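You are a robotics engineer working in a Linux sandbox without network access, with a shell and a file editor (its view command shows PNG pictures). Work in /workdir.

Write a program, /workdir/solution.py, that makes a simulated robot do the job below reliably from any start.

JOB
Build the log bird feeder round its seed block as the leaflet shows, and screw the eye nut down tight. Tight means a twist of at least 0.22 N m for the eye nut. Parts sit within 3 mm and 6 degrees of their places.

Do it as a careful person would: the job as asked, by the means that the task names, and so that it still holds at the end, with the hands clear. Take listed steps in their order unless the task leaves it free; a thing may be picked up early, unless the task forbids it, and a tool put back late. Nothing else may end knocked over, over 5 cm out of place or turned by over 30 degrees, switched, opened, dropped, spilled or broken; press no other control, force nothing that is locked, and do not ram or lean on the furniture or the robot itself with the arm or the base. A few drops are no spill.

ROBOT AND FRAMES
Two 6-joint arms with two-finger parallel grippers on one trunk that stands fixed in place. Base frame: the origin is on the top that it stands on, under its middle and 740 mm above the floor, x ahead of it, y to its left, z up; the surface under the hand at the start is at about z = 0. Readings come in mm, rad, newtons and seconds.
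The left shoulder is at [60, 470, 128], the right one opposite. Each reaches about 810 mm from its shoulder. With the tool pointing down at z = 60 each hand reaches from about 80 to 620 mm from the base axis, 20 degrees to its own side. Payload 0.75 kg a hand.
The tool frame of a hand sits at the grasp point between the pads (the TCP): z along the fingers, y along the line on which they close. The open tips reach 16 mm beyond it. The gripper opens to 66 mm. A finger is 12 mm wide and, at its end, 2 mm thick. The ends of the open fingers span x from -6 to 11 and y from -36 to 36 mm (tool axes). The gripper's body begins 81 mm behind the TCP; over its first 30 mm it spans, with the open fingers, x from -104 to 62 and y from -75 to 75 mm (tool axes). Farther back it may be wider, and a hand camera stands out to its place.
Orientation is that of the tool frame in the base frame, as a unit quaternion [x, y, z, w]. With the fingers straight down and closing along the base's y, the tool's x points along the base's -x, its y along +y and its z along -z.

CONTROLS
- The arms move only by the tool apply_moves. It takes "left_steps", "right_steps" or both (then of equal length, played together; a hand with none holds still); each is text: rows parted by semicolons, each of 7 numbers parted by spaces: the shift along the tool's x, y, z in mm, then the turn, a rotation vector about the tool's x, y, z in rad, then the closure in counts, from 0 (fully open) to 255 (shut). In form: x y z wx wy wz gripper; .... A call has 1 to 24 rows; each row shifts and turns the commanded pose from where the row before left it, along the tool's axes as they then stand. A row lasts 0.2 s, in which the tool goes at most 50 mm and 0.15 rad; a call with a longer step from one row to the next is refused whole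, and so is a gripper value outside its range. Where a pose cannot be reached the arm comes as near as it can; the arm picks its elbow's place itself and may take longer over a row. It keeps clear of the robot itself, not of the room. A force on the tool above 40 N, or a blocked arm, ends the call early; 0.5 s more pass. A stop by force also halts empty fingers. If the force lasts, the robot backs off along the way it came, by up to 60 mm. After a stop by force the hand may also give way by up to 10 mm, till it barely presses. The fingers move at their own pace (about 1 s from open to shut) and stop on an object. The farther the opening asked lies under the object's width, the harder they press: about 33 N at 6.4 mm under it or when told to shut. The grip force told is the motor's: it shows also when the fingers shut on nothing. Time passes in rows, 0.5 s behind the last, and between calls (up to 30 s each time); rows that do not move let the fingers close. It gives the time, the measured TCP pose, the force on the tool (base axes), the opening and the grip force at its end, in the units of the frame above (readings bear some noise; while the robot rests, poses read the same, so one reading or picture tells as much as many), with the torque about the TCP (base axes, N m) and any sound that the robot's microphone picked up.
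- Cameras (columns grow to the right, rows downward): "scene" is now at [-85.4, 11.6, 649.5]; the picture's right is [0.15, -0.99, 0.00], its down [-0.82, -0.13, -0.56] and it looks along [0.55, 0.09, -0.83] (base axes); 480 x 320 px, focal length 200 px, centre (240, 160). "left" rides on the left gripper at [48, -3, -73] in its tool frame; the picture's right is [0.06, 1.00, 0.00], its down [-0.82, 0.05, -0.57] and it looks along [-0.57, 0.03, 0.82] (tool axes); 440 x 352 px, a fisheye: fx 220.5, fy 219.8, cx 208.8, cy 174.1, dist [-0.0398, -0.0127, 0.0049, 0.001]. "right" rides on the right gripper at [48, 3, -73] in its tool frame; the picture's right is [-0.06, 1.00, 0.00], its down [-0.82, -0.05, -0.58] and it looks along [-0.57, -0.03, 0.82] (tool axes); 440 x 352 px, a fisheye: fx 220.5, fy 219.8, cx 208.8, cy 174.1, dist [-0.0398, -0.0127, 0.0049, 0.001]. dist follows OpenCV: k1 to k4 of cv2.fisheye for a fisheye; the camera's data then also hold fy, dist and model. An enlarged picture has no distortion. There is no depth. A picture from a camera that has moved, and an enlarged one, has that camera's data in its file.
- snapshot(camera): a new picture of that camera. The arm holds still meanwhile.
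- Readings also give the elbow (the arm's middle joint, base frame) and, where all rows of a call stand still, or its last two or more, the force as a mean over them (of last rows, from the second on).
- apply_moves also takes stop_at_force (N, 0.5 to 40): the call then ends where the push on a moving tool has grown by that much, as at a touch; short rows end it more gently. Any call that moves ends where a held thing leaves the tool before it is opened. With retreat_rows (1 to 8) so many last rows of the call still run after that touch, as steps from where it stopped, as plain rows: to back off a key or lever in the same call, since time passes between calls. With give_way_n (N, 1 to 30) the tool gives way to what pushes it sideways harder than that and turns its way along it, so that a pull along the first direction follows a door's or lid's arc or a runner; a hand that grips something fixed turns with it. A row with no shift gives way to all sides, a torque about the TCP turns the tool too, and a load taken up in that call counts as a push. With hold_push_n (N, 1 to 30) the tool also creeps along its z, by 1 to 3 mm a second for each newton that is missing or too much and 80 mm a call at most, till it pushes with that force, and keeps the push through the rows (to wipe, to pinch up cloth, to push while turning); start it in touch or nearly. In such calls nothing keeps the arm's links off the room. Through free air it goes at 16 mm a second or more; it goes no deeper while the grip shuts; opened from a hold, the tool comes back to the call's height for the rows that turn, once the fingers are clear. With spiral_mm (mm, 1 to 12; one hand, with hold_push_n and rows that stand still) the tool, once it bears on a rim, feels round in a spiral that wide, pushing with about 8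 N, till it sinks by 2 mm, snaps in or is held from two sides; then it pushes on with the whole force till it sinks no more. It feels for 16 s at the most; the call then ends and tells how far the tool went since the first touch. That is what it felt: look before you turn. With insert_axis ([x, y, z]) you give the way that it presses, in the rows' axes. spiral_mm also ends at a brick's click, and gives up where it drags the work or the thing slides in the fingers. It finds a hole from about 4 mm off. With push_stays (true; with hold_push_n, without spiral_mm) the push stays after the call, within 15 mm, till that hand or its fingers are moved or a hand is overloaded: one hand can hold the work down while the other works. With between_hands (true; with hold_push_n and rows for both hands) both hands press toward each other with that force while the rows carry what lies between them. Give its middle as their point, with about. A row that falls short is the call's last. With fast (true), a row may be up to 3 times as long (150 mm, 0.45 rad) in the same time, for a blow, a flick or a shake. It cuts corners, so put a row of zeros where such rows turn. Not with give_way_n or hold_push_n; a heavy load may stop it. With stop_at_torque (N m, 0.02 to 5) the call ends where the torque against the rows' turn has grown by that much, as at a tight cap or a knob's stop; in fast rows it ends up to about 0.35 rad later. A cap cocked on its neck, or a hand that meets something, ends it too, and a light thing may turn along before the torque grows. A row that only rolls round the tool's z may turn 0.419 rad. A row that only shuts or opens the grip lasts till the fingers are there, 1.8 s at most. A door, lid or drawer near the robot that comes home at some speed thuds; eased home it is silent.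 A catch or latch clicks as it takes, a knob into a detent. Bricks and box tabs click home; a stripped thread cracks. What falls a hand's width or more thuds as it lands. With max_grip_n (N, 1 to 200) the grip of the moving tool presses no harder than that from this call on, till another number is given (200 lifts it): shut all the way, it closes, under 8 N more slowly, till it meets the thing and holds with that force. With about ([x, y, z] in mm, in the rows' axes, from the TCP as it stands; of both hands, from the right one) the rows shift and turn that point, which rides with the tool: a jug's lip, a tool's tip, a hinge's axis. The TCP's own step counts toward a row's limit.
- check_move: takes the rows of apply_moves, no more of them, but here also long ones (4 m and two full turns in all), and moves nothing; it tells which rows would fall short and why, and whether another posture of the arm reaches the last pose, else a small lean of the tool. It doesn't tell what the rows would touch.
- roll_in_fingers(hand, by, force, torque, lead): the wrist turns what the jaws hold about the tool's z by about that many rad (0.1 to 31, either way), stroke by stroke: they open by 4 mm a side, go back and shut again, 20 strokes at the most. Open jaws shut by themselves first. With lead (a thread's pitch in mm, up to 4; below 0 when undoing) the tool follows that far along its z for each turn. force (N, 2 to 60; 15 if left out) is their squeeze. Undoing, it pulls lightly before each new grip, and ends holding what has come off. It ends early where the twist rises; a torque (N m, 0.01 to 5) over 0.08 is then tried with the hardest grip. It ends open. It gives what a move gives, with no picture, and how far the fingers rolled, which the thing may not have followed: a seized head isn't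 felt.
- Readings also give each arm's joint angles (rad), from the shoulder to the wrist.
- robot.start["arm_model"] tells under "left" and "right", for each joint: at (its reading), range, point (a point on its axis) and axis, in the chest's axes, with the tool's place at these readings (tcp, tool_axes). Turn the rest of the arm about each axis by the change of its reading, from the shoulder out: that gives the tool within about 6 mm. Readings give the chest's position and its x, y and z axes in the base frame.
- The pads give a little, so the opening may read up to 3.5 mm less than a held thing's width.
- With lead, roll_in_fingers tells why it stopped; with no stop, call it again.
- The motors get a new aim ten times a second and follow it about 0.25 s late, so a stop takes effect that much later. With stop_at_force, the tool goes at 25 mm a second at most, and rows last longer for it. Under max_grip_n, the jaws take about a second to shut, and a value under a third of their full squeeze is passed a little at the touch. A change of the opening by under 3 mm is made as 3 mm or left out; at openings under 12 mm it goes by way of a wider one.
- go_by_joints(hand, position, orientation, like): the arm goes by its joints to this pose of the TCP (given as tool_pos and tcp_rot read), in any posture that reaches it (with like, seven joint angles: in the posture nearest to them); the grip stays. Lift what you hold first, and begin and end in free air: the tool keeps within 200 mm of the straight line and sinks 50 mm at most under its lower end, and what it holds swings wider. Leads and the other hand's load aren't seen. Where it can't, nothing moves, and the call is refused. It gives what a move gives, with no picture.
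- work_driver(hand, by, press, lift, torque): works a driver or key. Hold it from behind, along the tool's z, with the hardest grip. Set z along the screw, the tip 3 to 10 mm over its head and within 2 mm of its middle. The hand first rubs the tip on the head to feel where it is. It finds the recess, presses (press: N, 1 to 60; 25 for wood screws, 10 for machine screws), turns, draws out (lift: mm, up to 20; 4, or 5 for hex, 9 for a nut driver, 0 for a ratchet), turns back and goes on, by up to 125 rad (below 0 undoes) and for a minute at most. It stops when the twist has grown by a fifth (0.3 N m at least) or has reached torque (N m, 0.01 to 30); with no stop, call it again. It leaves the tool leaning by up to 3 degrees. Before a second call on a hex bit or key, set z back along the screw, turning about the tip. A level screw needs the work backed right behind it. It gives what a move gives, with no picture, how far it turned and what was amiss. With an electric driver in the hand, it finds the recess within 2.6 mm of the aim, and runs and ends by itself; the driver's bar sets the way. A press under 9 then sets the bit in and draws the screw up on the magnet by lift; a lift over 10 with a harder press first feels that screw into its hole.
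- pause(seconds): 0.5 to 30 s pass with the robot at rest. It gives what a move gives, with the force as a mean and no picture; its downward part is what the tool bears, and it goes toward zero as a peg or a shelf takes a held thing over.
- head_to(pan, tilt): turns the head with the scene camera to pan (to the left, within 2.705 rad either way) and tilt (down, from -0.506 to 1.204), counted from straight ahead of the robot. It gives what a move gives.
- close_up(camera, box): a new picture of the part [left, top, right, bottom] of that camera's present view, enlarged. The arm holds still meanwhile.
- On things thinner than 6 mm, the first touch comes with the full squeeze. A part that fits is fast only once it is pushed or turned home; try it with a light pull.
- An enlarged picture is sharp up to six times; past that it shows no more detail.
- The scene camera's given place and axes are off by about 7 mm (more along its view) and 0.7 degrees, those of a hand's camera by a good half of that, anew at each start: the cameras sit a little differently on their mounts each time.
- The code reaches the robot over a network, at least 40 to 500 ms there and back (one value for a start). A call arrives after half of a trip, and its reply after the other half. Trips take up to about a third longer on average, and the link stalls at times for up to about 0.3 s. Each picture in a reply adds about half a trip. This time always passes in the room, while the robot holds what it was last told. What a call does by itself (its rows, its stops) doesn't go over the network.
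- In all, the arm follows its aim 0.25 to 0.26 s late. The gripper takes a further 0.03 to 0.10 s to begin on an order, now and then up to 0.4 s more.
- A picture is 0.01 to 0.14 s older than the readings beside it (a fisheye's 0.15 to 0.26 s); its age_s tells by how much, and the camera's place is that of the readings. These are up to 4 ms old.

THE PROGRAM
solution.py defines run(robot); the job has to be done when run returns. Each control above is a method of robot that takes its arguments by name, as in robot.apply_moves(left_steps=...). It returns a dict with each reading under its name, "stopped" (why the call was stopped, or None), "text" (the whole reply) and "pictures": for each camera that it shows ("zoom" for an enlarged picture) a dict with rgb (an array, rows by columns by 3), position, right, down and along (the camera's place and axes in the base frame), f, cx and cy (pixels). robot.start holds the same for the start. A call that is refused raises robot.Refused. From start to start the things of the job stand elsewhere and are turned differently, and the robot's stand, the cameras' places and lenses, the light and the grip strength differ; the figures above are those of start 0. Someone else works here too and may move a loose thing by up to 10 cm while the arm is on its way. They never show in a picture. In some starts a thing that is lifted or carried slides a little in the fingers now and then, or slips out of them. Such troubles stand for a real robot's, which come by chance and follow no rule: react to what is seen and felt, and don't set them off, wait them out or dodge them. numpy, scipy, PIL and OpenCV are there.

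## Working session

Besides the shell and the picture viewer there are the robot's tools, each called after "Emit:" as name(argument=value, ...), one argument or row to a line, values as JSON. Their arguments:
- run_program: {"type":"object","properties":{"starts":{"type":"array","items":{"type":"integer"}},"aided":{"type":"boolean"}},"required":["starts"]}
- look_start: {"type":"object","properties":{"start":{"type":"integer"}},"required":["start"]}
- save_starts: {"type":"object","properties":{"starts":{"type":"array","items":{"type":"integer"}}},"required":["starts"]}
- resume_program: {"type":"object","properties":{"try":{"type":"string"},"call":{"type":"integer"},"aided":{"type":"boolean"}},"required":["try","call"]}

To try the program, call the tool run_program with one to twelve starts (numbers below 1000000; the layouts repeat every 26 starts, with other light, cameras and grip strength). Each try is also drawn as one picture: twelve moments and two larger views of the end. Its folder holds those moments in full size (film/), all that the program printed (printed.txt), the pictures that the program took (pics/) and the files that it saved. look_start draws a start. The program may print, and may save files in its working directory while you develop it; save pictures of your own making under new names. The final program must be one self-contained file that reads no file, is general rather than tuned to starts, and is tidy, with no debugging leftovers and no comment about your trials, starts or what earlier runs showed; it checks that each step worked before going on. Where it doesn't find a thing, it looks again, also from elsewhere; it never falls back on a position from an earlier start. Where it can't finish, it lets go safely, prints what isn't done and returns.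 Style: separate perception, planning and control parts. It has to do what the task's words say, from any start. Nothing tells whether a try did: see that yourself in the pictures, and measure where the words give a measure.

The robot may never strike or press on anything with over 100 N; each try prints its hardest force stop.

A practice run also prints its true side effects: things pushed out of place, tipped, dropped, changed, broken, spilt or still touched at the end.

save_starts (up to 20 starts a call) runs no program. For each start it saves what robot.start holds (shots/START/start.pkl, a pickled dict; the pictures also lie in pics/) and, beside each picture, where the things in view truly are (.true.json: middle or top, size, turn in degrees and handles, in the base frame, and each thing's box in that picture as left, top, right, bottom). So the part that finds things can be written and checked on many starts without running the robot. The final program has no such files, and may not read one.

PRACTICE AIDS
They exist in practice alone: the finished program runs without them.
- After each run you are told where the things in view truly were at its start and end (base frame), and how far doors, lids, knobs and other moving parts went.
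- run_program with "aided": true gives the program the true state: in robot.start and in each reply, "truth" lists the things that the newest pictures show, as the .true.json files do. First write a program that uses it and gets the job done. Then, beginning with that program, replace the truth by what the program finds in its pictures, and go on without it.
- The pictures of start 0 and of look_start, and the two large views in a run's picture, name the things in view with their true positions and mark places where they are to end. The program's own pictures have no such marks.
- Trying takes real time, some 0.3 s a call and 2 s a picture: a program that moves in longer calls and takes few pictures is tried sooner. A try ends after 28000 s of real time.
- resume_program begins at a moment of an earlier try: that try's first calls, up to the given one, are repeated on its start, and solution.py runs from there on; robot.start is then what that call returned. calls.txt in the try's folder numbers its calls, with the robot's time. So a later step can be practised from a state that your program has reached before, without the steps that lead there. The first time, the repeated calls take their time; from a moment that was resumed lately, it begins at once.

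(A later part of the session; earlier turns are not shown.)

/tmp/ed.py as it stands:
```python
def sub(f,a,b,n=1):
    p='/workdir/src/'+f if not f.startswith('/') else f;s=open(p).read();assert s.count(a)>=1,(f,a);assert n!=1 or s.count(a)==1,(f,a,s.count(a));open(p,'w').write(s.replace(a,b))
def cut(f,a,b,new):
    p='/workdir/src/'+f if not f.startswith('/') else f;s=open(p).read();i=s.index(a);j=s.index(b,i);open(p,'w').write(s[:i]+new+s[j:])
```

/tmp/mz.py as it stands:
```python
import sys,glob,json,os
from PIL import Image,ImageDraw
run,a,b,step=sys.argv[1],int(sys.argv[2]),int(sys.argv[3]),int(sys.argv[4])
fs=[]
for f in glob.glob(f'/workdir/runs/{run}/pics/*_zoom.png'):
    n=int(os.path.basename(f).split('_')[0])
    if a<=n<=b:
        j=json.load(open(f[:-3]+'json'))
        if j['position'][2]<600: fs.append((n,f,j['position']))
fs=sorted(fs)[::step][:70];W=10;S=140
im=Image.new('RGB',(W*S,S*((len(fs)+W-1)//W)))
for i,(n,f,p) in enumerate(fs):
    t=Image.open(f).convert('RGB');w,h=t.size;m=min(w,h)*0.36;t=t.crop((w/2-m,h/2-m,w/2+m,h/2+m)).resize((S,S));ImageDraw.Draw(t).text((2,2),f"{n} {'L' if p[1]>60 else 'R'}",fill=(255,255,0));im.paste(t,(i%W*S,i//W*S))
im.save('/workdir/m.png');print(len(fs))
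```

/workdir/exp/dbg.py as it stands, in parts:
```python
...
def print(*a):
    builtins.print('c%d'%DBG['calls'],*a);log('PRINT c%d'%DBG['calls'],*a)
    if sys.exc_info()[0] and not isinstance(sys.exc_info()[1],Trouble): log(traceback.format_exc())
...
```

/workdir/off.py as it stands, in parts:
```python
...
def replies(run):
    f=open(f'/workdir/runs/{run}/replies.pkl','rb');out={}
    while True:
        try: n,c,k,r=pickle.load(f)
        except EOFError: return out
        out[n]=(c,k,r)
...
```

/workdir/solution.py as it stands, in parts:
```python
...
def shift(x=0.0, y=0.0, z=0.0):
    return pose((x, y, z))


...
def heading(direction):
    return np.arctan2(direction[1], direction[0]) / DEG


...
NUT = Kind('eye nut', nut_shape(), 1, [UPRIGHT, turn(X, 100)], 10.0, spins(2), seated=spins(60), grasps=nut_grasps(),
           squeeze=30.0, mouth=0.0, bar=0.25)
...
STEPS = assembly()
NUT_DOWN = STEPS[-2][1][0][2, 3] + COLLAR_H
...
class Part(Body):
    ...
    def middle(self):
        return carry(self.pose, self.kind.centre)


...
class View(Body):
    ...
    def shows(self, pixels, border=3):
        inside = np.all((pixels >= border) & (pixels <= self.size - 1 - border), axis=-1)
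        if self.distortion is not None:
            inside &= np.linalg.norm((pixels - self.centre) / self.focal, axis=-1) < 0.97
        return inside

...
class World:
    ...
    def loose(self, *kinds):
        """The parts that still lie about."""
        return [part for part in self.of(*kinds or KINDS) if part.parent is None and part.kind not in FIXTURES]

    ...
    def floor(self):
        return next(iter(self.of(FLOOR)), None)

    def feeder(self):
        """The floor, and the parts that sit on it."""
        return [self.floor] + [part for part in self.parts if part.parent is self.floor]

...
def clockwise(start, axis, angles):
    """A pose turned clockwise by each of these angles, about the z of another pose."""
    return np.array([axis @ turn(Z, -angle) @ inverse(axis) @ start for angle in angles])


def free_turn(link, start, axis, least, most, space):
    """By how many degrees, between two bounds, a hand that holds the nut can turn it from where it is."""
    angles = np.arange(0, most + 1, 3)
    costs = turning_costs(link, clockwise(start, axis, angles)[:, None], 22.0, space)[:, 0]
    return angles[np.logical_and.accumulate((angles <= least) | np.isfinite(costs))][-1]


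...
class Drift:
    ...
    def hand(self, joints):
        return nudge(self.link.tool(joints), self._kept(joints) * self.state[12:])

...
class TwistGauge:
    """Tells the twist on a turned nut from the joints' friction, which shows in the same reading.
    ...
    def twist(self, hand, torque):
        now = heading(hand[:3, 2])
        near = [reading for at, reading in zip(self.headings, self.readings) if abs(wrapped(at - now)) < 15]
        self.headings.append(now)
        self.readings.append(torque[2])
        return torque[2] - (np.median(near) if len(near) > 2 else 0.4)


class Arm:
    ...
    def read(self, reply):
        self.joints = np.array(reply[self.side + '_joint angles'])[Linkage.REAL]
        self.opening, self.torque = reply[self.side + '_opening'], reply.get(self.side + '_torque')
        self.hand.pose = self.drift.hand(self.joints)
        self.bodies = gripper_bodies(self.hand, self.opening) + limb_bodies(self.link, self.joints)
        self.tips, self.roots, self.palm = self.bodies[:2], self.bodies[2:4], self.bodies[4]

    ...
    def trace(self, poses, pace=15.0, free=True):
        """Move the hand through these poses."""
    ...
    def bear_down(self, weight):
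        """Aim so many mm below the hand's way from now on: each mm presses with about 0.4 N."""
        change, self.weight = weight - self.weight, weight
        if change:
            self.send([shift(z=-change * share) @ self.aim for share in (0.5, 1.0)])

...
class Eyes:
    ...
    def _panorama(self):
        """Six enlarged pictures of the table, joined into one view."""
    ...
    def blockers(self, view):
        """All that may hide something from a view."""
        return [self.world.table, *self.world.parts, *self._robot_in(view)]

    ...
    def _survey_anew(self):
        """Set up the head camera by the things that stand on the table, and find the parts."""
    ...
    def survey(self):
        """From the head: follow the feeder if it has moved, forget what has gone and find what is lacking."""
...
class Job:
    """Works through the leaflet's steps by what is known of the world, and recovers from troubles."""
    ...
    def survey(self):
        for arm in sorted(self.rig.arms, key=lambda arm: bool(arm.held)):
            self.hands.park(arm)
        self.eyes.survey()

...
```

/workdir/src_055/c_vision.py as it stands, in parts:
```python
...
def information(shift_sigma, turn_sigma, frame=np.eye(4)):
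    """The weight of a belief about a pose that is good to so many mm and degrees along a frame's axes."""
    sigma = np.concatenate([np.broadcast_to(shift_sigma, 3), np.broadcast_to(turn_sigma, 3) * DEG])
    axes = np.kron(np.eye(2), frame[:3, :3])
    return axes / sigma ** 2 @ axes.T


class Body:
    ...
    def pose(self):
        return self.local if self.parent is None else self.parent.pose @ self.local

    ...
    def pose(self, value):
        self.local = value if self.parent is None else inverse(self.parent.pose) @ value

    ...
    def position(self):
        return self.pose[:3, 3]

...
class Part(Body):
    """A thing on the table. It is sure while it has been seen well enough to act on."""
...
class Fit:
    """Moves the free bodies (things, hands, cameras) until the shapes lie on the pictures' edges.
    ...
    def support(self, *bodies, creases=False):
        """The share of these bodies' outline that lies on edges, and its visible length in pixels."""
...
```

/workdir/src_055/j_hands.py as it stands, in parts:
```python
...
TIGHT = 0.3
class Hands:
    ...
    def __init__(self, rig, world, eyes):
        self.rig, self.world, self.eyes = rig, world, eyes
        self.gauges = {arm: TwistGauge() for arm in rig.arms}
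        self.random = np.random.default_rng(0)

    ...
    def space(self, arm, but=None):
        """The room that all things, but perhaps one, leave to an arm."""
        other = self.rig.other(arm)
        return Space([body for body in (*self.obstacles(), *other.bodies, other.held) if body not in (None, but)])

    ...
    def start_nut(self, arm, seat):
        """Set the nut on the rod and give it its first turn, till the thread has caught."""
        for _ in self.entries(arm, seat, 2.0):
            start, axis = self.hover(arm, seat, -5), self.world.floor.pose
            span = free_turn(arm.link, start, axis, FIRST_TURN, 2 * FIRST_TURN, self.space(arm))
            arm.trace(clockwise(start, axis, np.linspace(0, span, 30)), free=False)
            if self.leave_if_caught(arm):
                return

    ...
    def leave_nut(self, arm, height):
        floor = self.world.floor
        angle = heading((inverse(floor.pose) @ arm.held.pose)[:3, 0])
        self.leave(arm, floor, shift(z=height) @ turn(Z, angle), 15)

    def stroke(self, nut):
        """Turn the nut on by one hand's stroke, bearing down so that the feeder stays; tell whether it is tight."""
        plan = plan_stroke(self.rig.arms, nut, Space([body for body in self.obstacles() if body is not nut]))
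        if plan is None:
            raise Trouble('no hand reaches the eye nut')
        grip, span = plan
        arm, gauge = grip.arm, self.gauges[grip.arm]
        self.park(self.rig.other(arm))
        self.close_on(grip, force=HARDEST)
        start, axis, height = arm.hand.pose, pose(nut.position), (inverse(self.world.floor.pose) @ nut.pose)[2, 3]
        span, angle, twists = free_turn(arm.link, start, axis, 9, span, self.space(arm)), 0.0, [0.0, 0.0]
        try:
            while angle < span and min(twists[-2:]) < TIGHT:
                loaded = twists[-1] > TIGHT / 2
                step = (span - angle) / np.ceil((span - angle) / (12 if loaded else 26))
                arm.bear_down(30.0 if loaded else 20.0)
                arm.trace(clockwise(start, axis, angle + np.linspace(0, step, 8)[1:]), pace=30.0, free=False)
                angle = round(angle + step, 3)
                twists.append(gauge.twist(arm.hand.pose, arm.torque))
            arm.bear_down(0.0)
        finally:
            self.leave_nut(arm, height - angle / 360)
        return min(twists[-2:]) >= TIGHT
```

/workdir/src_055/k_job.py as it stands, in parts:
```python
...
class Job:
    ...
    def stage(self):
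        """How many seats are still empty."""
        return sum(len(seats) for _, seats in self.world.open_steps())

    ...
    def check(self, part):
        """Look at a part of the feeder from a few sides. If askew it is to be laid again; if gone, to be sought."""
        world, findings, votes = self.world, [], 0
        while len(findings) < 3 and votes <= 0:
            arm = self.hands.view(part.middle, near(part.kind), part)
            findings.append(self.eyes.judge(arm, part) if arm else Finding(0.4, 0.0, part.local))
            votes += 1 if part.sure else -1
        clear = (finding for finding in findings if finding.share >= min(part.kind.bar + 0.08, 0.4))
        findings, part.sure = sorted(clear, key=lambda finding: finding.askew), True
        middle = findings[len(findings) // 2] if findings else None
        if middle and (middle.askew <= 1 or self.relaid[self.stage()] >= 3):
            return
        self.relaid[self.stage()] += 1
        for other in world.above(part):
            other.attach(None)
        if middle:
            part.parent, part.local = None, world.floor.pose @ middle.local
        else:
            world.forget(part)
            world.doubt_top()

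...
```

View /workdir/m.png

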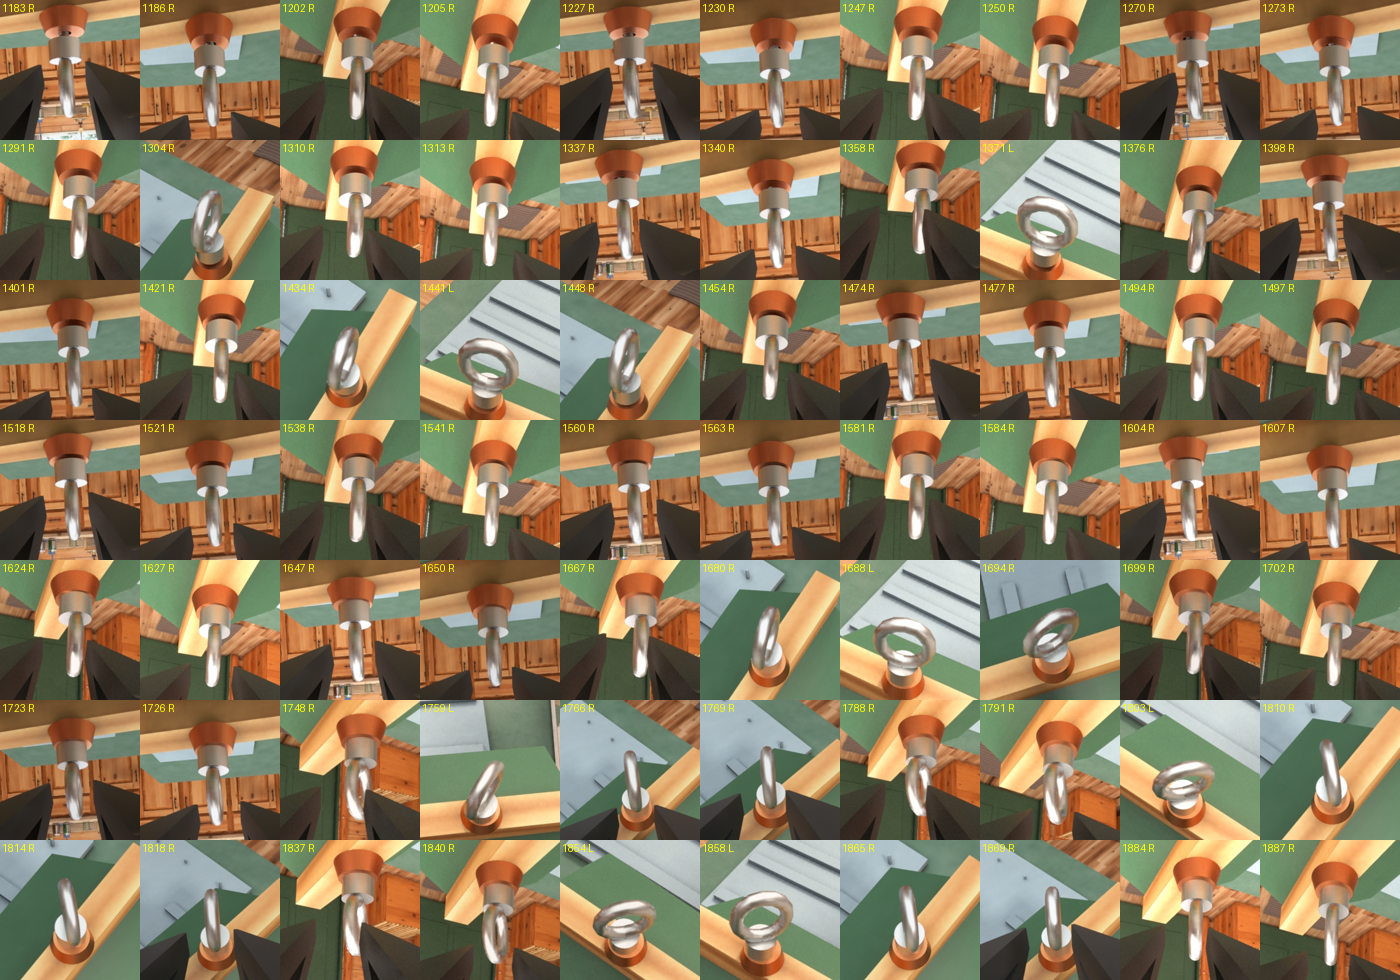

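```bash
cd /workdir && grep -n "stroke\|twist" exp/dbg.py | cut -c1-260; for f in runs/04[79]_*/log.txt; do echo "== ${f:5:12} $(grep -c '^stroke' $f)"; grep "^stroke\|twist" $f | tail -4 | cut -c1-200; done | head -90
```

```text
104:wrap(TwistGauge,'twist',after=lambda r,*a:TW.append(round(float(r),2)))
105:def stroked(r,s,nut): log('stroke',TW,'z %.1f'%nut.local[2,3],'floor',P6(s.world.floor.pose)[[0,1,3]],[(t['centre'],t['yaw']) for t in DBG['truth'] if t['name'] in('eye nut','feeder floor')]);TW.clear()
106:wrap(Hands,'stroke',after=stroked)
== 047_start157 27
stroke [-0.25, 0.0, -0.01, 0.02] z 197.2 floor [399.7  16.7  88.9] [([406.0, 17.0, 103.0], 89.0)]
stroke [0.03, 0.0, -0.01, -0.17] z 197.5 floor [394.2  11.4  88.3] [([403.0, 15.0, 103.0], 89.0)]
stroke [0.07, 0.04, 0.1, 0.22] z 197.0 floor [395.6  15.2  87.3] [([402.0, 16.0, 103.0], 89.0)]
stroke [0.37, 0.35] z 197.7 floor [391.4   9.2  85.9] [([401.0, 13.0, 103.0], 87.0)]
== 047_start158 26
stroke [-0.01, -0.03, 0.01, -0.04] z 198.3 floor [398.7  -0.8  79.3] [([418.0, 12.0, 103.0], 79.0)]
stroke [0.02, 0.02, -0.03, -0.28] z 197.5 floor [396.6  -2.   78.3] [([416.0, 12.0, 103.0], 78.0)]
stroke [0.02, -0.01, 0.02, 0.07] z 197.9 floor [395.6   1.2  79. ] [([415.0, 14.0, 103.0], 78.0)]
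stroke [0.13, 0.29, 0.11, 0.2, 0.32, 0.31] z 197.6 floor [394.2  -3.1  77.1] [([414.0, 10.0, 103.0], 77.0)]
== 047_start161 26
stroke [-0.01, 0.03, -0.02, 0.01] z 198.0 floor [395.8  63.2 -94.7] [([383.0, 68.0, 103.0], -95.0)]
stroke [-0.05, 0.02, 0.09] z 197.7 floor [394.3  66.4 -94.6] [([381.0, 71.0, 103.0], -95.0)]
stroke [0.12, 0.13, 0.12, 0.35, 0.29, 0.37] z 198.0 floor [390.8  64.2 -95.9] [([379.0, 69.0, 103.0], -96.0)]
stroke [0.39, 0.41] z 197.7 floor [390.3  66.8 -96.6] [([378.0, 72.0, 103.0], -97.0)]
== 047_start163 25
stroke [-0.01, -0.11, 0.05] z 197.3 floor [ 407.5  -58.3 -103.6] [([411.0, -53.0, 103.0], 77.0)]
stroke [0.03, 0.01, 0.09, 0.02, 0.02] z 196.6 floor [ 409.2  -55.1 -104.4] [([412.0, -53.0, 103.0], 76.0)]
stroke [0.08, 0.05, 0.01] z 197.5 floor [ 405.4  -57.5 -104.9] [([410.0, -53.0, 103.0], 75.0)]
stroke [0.08, 0.16, 0.06, 0.23, 0.22, 0.3, 0.38] z 195.7 floor [ 408.2  -54.2 -106.7] [([411.0, -53.0, 103.0], 74.0)]
== 047_start164 27
stroke [0.03, -0.02, 0.03] z 198.0 floor [447.1  57.3  81.9] [([452.0, 49.0, 103.0], 81.0)]
stroke [-0.05, 0.09, 0.05, 0.04] z 197.6 floor [441.9  55.4  81.6] [([449.0, 48.0, 103.0], 80.0)]
stroke [0.14, -0.01, 0.24, 0.23, 0.31] z 198.3 floor [441.2  56.5  80.4] [([448.0, 50.0, 103.0], 79.0)]
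stroke [0.39, 0.37] z 198.4 floor [437.2  52.9  77.4] [([445.0, 47.0, 103.0], 76.0)]
== 047_start167 27
stroke [0.04, -0.07, -0.01] z 199.2 floor [435.4  13.5  72.4] [([441.0, 10.0, 103.0], 72.0)]
stroke [0.05, -0.03, 0.01, -0.15] z 199.3 floor [435.9  14.5  72.7] [([442.0, 11.0, 103.0], 73.0)]
stroke [0.09, 0.1, 0.07, 0.18] z 199.3 floor [432.8   9.1  70.6] [([440.0, 5.0, 103.0], 71.0)]
stroke [0.3, 0.23, 0.34, 0.45] z 199.2 floor [433.5  11.   70.5] [([440.0, 8.0, 103.0], 71.0)]
== 047_start173 27
stroke [0.03, 0.01, 0.01, -0.02, 0.02] z 194.8 floor [399.3  97.5  78.7] [([396.0, 78.0, 103.0], 77.0)]
stroke [-0.06, 0.05, 0.1] z 195.0 floor [398.3  99.9  78.5] [([395.0, 80.0, 103.0], 77.0)]
stroke [0.09, 0.14, 0.17, 0.2, 0.17, 0.26, 0.29] z 194.6 floor [395.4  99.1  75.8] [([392.0, 80.0, 103.0], 75.0)]
stroke [0.42, 0.33] z 195.2 floor [394.1 103.1  72.8] [([392.0, 83.0, 103.0], 72.0)]
== 047_start179 26
stroke [0.02, -0.04, 0.01] z 198.1 floor [449.4  58.   82.1] [([449.0, 56.0, 103.0], 82.0)]
stroke [0.0, -0.01, 0.03, 0.03, 0.04] z 197.5 floor [446.6  55.1  81.7] [([447.0, 54.0, 103.0], 81.0)]
stroke [0.09, 0.12, 0.15] z 197.6 floor [446.1  57.4  81. ] [([445.0, 56.0, 103.0], 80.0)]
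stroke [0.3, 0.38] z 197.8 floor [441.9  55.6  79.9] [([443.0, 55.0, 103.0], 79.0)]
== 049_start209 27
stroke [-0.03, 0.02, -0.02, 0.03] z 197.5 floor [458.9  21.1 -88.8] [([453.0, 21.0, 103.0], 92.0)]
stroke [0.0, 0.09, 0.05, 0.07] z 197.7 floor [457.   19.7 -89.9] [([452.0, 21.0, 103.0], 91.0)]
stroke [0.1, 0.06, 0.16, 0.24, 0.2] z 197.1 floor [455.7  22.6 -90.2] [([450.0, 22.0, 103.0], 90.0)]
stroke [0.28, 0.28, 0.41, 0.4] z 198.0 floor [453.6  21.5 -93. ] [([450.0, 21.0, 103.0], 88.0)]
== 049_start211 27
stroke [-0.01, -0.04, 0.01] z 197.5 floor [ 442.5   51.8 -103.9] [([434.0, 64.0, 103.0], 78.0)]
stroke [-0.02, 0.02, 0.03, 0.1, 0.11] z 197.2 floor [ 441.9   52.3 -104.2] [([435.0, 66.0, 103.0], 78.0)]
stroke [0.17, 0.05, 0.2, 0.21, 0.23] z 197.2 floor [ 442.9   53.9 -106.6] [([436.0, 65.0, 103.0], 76.0)]
stroke [0.3, 0.3] z 197.2 floor [ 441.1   53.4 -113.2] [([433.0, 66.0, 103.0], 69.0)]
== 049_start213 0
== 049_start214 27
stroke [-0.02, 0.05, 0.01, 0.0, 0.0] z 197.4 floor [ 445.2   69.1 -103.2] [([445.0, 73.0, 103.0], 77.0)]
stroke [0.01, 0.0, 0.03] z 197.5 floor [ 446.9   69.  -103.1] [([445.0, 74.0, 103.0], 77.0)]
stroke [0.01, -0.01, 0.04, 0.09, 0.12] z 197.7 floor [ 445.1   68.2 -103.7] [([445.0, 73.0, 103.0], 77.0)]
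stroke [0.22, 0.16, 0.31, 0.35] z 198.0 floor [ 445.3   68.8 -104.6] [([445.0, 74.0, 103.0], 76.0)]
== 049_start216 26
stroke [-0.02, 0.04, 0.02, -0.02] z 198.3 floor [482.   23.2  84.9] [([480.0, 31.0, 103.0], 84.0)]
stroke [-0.01, 0.03, 0.01] z 197.9 floor [483.7  23.6  84.7] [([480.0, 31.0, 103.0], 84.0)]
stroke [0.04, -0.05, 0.11, 0.09] z 198.2 floor [481.3  22.1  84. ] [([479.0, 31.0, 103.0], 84.0)]
stroke [0.13, 0.33, 0.33] z 198.1 floor [482.1  23.1  81.9] [([479.0, 31.0, 103.0], 81.0)]
== 049_start218 27
stroke [-0.01, -0.01, 0.04] z 198.4 floor [ 424.4   96.4 -102.7] [([426.0, 94.0, 103.0], 78.0)]
stroke [0.08, 0.03, -0.01, 0.06, 0.14] z 198.1 floor [ 424.3   96.9 -102.7] [([426.0, 95.0, 103.0], 78.0)]
stroke [0.16, -0.01, 0.22] z 198.2 floor [ 424.6   96.5 -104.2] [([427.0, 94.0, 103.0], 77.0)]
stroke [0.36, 0.39] z 198.5 floor [ 423.4   98.  -107.8] [([425.0, 96.0, 103.0], 73.0)]
== 049_start222 26
stroke [-0.02, -0.06, 0.01] z 199.8 floor [439.4  80.9 -87.1] [([444.0, 74.0, 103.0], 92.0)]
stroke [0.01, -0.03, 0.07, 0.04, 0.04] z 199.0 floor [437.2  80.2 -87.4] [([444.0, 74.0, 103.0], 92.0)]
stroke [0.04, 0.06, 0.09] z 199.5 floor [437.3  81.9 -87.6] [([444.0, 74.0, 103.0], 91.0)]
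stroke [0.07, 0.22, 0.18, 0.27, 0.39, 0.38] z 199.4 floor [434.8  78.8 -88.8] [([443.0, 72.0, 103.0], 91.0)]
== 049_start225 26
stroke [0.02, 0.01, 0.0] z 197.3 floor [424.5  73.5 -93.5] [([438.0, 72.0, 103.0], 86.0)]
stroke [0.0, 0.01, -0.02, -0.02, 0.03] z 196.8 floor [423.6  73.8 -93.6] [([438.0, 72.0, 103.0], 86.0)]
stroke [0.11, -0.01, 0.13] z 196.8 floor [423.3  74.8 -93.5] [([437.0, 73.0, 103.0], 86.0)]
stroke [0.22, 0.22, 0.32, 0.38] z 196.9 floor [422.3  74.3 -94.5] [([438.0, 73.0, 103.0], 85.0)]
```

```bash
cd /workdir; for d in runs/055_* runs/050_*; do echo $d $(stat -c %y $d/solution.py | cut -c12-19) $(ls -tr --time-style=full-iso -l $d/pics | awk 'NR==2{print substr($7,1,8)} END{print substr($7,1,8)}') $(stat -c %y $d/film.png | cut -c12-19) $(wc -l < $d/calls.txt); done; nproc; python3 /tmp/mz.py 055_start297 1290 1420 1; cp m.png m1.png;  python3 /tmp/mz.py 055_start300 1860 2120 1
```

```text
runs/055_start294 11:37:04 00:00:00 00:00:00 00:00:00 1165
runs/055_start295 11:37:03 00:00:00 00:00:00 00:00:00 1283
runs/055_start296 11:37:18 00:00:00 00:00:00 00:00:00 1213
runs/055_start297 11:37:04 00:00:00 00:00:00 00:00:00 1330
runs/055_start298 11:37:16 00:00:00 00:00:00 00:00:00 1184
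runs/055_start299 11:37:03 00:00:00 00:00:00 00:00:00 1187
runs/055_start300 11:37:18 00:00:00 00:00:00 00:00:00 2880
runs/055_start301 11:37:16 00:00:00 00:00:00 00:00:00 1233
runs/050_start234 05:02:25 00:00:00 00:00:00 00:00:00 1278
runs/050_start235 05:01:51 00:00:00 00:00:00 00:00:00 1214
runs/050_start236 05:01:51 00:00:00 00:00:00 00:00:00 663
runs/050_start237 05:01:53 00:00:00 00:00:00 00:00:00 1130
runs/050_start238 05:02:01 00:00:00 00:00:00 00:00:00 1195
runs/050_start239 05:02:31 00:00:00 00:00:00 00:00:00 1262
runs/050_start240 05:02:26 00:00:00 00:00:00 00:00:00 1139
runs/050_start241 05:02:27 00:00:00 00:00:00 00:00:00 1147
2
9
9
```

View /workdir/m.png

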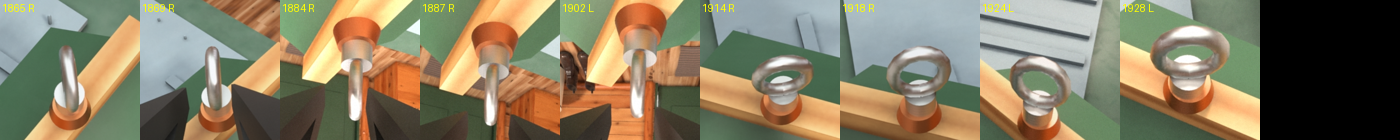

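View /workdir/m1.png

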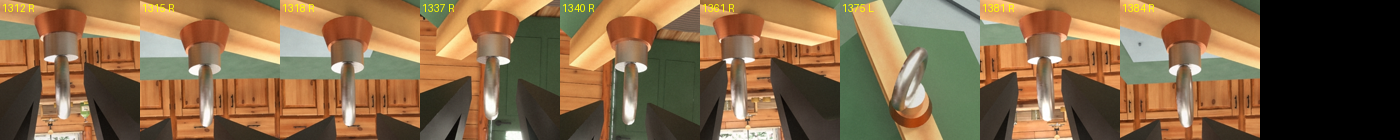

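```bash
cd /workdir && cat > t98.py <<'E'
"""replay head surveys of a clean run from its pictures"""
import glob,json,os,pickle,sys,numpy as np
from PIL import Image
from solution import *
run='runs/055_start300'
fs=sorted((int(os.path.basename(f).split('_')[0]),f) for f in glob.glob(run+'/pics/*.png'))
def load(f):
    j=json.load(open(f[:-3]+'json'));j['rgb']=np.array(Image.open(f).convert('RGB'));return j
head=[(n,f) for n,f in fs if json.load(open(f[:-3]+'json'))['position'][2]>600 and n>0]
groups=[];cur=[]
for n,f in head:
    if cur and n!=cur[-1][0]+1: groups.append(cur);cur=[]
    cur.append((n,f))
groups.append(cur);groups=[g for g in groups if len(g)>=6]
print([g[0][0] for g in groups])
class R:
    start=pickle.load(open('shots/14/start.pkl','rb'));Refused=KeyError;q=[]
    def head_to(s,**k): return {}
    def snapshot(s,camera): return {'pictures':{camera:load(s.q.pop(0)[1])}}
    def close_up(s,camera,box): return {'pictures':{'zoom':load(s.q.pop(0)[1])}}
r=R();J=Job(r);w=J.world;J.rig.bodies=lambda:[]
r.q=list(groups[0]);J.eyes._survey_anew();print('floor',w.floor.position.round(),heading(w.floor.pose[:3,0]).round(),len(w.parts))
for k,seats in STEPS:
    for seat in seats:
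        p=(w.loose(k) or [None])[0]
        if p is None: p=Part(k,np.eye(4));w.parts.append(p)
        p.parent,p.local,p.sure=w.floor,seat if k is not NUT else shift(z=NUT_DOWN),True
for g in groups[1:]:
    if not 1200<g[0][0]<2100: continue
    view=None;r.q=list(g)[-6:];view=J.eyes._panorama();r.q=list(g)[-6:]
    s0=Fit([(view,w.feeder(),J.eyes.blockers(view))],{w.floor:information(.01,.01)}).run((1.5,)).support(*w.feeder())[0]
    J.eyes.survey()
    s1=Fit([(view,w.feeder(),J.eyes.blockers(view))],{w.floor:information(.01,.01)}).run((1.5,)).support(*w.feeder())[0]
    print(g[0][0],'before %.2f after %.2f'%(s0,s1),w.floor.position.round(),heading(w.floor.pose[:3,0]).round(1),flush=True)
pickle.dump((w.floor.pose,),open('/tmp/f.pkl','wb'))
E
timeout 300 python3 t98.py 2>&1 | tail -20; grep -n "def best_slide" -A32 src/c_vision.py
```

```text
[23, 477, 635, 789, 1094, 1294, 1361, 1424, 1670, 1750, 1793, 1843, 1905, 1952, 2017, 2043, 2112, 2139, 2217, 2244, 2312, 2339, 2407, 2433, 2498, 2526, 2593, 2618, 2681, 2708, 2779, 2806, 2866, 2892]
floor [466.  58.  -0.] -79.0 20
1294 before 0.19 after 0.71 [462.  64.  -0.] -81.3
1361 before 0.57 after 0.69 [462.  64.  -0.] -82.0
1424 before 0.40 after 0.70 [461.  67.  -0.] -82.5
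1670 before 0.42 after 0.67 [463.  63.  -0.] -85.3
1750 before 0.27 after 0.67 [462.  66.  -0.] -89.5
1793 before 0.22 after 0.68 [464.  70.  -0.] -90.7
1843 before 0.33 after 0.68 [465.  73.  -0.] -91.4
1905 before 0.13 after 0.65 [455.  71.  -0.] -119.9
1952 before 0.65 after 0.65 [455.  71.  -0.] -119.9
2017 before 0.65 after 0.65 [455.  71.  -0.] -119.9
2043 before 0.66 after 0.66 [456.  71.  -0.] -119.9
376:def best_slide(view, bodies, blockers, frame, reach, degrees):
377-    """Where the colours suit some bodies best, as the first one slides and turns in a frame's x-y plane.
378-
379-    Returns that pose of the first body, and by how much it suits better than the present one.
380-    """
381-    mover, start = bodies[0], bodies[0].pose
382-    steps = np.linspace(-reach, reach, 2 * min(int(reach / 3), 16) + 1)
383-    moves = np.array([shift(*frame[:3, :2] @ step) for step in itertools.product(steps, steps)])
384-    angles = np.linspace(-degrees, degrees, 2 * int(degrees / 6) + 1)
385-    turned = [frame @ turn(Z, angle) @ inverse(frame) @ start for angle in angles]
386-    scores = []
387-    for where in turned:
388-        mover.pose = where
389-        scores.append(Trace(view, bodies, blockers, thin=3).score(moves, 4.0))
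390-    mover.pose = start
391-    k, m = np.unravel_index(np.argmax(scores), np.shape(scores))
392-    return moves[m] @ turned[k], scores[k][m] - scores[len(angles) // 2][len(moves) // 2]
393-
394-
395-def best_fit(sights, part, starts, belief, slacks=(4.0, 2.0, 1.2), lead=0.02):
396-    """Fit a part from each of these poses, and leave it where most of its edges are found. The first has a lead."""
397-    options = []
398-    for start in starts:
399-        part.pose = start
400-        fit = Fit([(view, [part], blockers) for view, _, blockers in sights], {part: belief}).run(slacks)
401-        share, length = fit.support(part, creases=True)
402-        options.append(((share - 0.25 + lead * (not options)) * length, part.pose, fit.support(part)))
403-    _, part.pose, support = max(options, key=lambda option: option[0])
404-    return support
405-
406-
407-def correlation(signal, patterns, weights):
408-    """How well a signal suits each of some patterns, from -1 to 1. A faint signal suits none."""
```

```bash
cd /workdir && cat > /tmp/x.py <<'E'
import pickle,sys,numpy as np,glob,os
for run in sorted(glob.glob('/workdir/runs/04[79]_*')):
    f=open(run+'/replies.pkl','rb');q=[]
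    while 1:
        try:n,c,k,r=pickle.load(f)
        except Exception:break
        for s in('left','right'):
            if s+'_steps' in k and r[s+'_opening']<9 and r[s+'_tool_pos'][2]>190: q.append([n,*r[s+'_contact_force'],r[s+'_opening']])
    q=np.array(q)
    if len(q)<50: continue
    F=np.linalg.norm(q[:,1:4],axis=1);a=slice(-60,-20);b=slice(-5,-1)
    print(run[-12:],'free: max %.0f mean'%F[a].max(),np.round(q[a,1:4].mean(0)),'| loaded: max %.0f'%F[-8:].max(),np.round(q[b,1:4].mean(0)),'open %.1f->%.1f'%(np.median(q[a,4]),q[-8:,4].max()))
E
python3 /tmp/x.py
```

```text
047_start157 free: max 28 mean [ 1. -1.  7.] | loaded: max 23 [  6. -12.  13.] open 5.9->6.3
047_start158 free: max 27 mean [ 2. -2.  7.] | loaded: max 24 [-3.  1. 11.] open 5.9->6.3
047_start161 free: max 28 mean [ 2. -4.  7.] | loaded: max 26 [11. 14. 14.] open 5.9->6.3
047_start163 free: max 29 mean [ 2. -1.  8.] | loaded: max 25 [-3. -6. 16.] open 5.8->6.3
047_start164 free: max 30 mean [ 0. -3.  6.] | loaded: max 30 [ 10. -17.  15.] open 5.9->5.9
047_start167 free: max 27 mean [-0. -3.  6.] | loaded: max 27 [ 9.  7. 11.] open 5.8->6.2
047_start173 free: max 25 mean [ 1. -5.  7.] | loaded: max 24 [11. 12. 12.] open 5.9->6.7
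047_start179 free: max 27 mean [ 0. -4.  6.] | loaded: max 25 [  7. -13.  14.] open 6.0->6.5
049_start209 free: max 26 mean [-0. -3.  6.] | loaded: max 27 [  7. -12.  11.] open 5.9->6.2
049_start211 free: max 26 mean [-1. -6.  6.] | loaded: max 26 [  5. -13.  13.] open 5.8->6.4
049_start214 free: max 27 mean [-0. -1.  6.] | loaded: max 28 [ 1. -3.  8.] open 5.9->6.2
049_start216 free: max 29 mean [-1. -5.  6.] | loaded: max 23 [ 1. -3. 10.] open 5.8->6.1
049_start218 free: max 25 mean [-2. -5.  6.] | loaded: max 22 [  5. -11.  13.] open 5.8->6.3
049_start222 free: max 24 mean [-1. -5.  6.] | loaded: max 20 [ 2. -5. 12.] open 5.9->6.8
049_start225 free: max 22 mean [-0. -1.  6.] | loaded: max 21 [ 4. -8. 15.] open 5.7->6.2
```

```bash
cd /workdir && cat > /tmp/e.py <<'E'
exec(open('/tmp/ed.py').read())
sub('j_hands.py','''        self.gauges = {arm: TwistGauge() for arm in rig.arms}
''','''        self.gauges, self.twist, self.strokes = {arm: TwistGauge() for arm in rig.arms}, 0.0, 0
''')
sub('j_hands.py','''till the thread has caught."""
''','''till the thread has caught."""
        self.twist, self.strokes = 0.0, 0
''')
sub('j_hands.py','''        """Turn the nut on by one hand's stroke, bearing down so that the feeder stays; tell whether it is tight."""
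''','''        """Turn the nut on by one hand's stroke, and tell whether it is tight.

        The hand bears down so that the feeder does not turn along: the harder, the more twist there is.
        """
''')
cut('j_hands.py','''        span, angle, twists = free_turn(''','''        return min(twists[-2:]) >= TIGHT''','''        span, angle, twists = free_turn(arm.link, start, axis, 9, span, self.space(arm)), 0.0, [0.0, self.twist]
        try:
            while angle < span and min(twists[-2:]) < TIGHT:
                load = max(twists[-2:])
                longest, weight = (12, min(20 + 80 * load, 42.0)) if load > TIGHT / 2 else (26, 20.0)
                step = (span - angle) / np.ceil((span - angle) / longest)
                arm.bear_down(weight)
                arm.trace(clockwise(start, axis, angle + np.linspace(0, step, 8)[1:]), pace=30.0, free=False)
                angle = round(angle + step, 3)
                twists.append(gauge.twist(arm.hand.pose, arm.torque))
            arm.bear_down(0.0)
        finally:
            self.leave_nut(arm, height - angle / 360)
        self.twist, self.strokes = twists[-1], self.strokes + 1
''')
sub('k_job.py','''        """Look at a part of the feeder from a few sides. If askew it is to be laid again; if gone, to be sought."""
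''','''        """Look at a part of the feeder from a few sides. If askew it is to be laid again; if gone, to be sought.

        Once the nut is on by more than a turn, nothing can have come off, however poorly it shows.
        """
''')
sub('k_job.py','''        if middle and (middle.askew <= 1 or self.relaid[self.stage()] >= 3):
''','''        if self.hands.strokes > 4 or middle and (middle.askew <= 1 or self.relaid[self.stage()] >= 3):
''')
E
python3 /tmp/e.py && python3 build.py && awk 'length>120' solution.py | wc -l && diff -r src_055 src | grep -c '^[<>]' && OMP_NUM_THREADS=1 timeout 100 python3 mock.py 14 && python3 build.py && grep -c "DBG\|open(" solution.py; cp -r src src_056
```

```text
0
25
14 Hlog*2 OK | cpu 26
0
```

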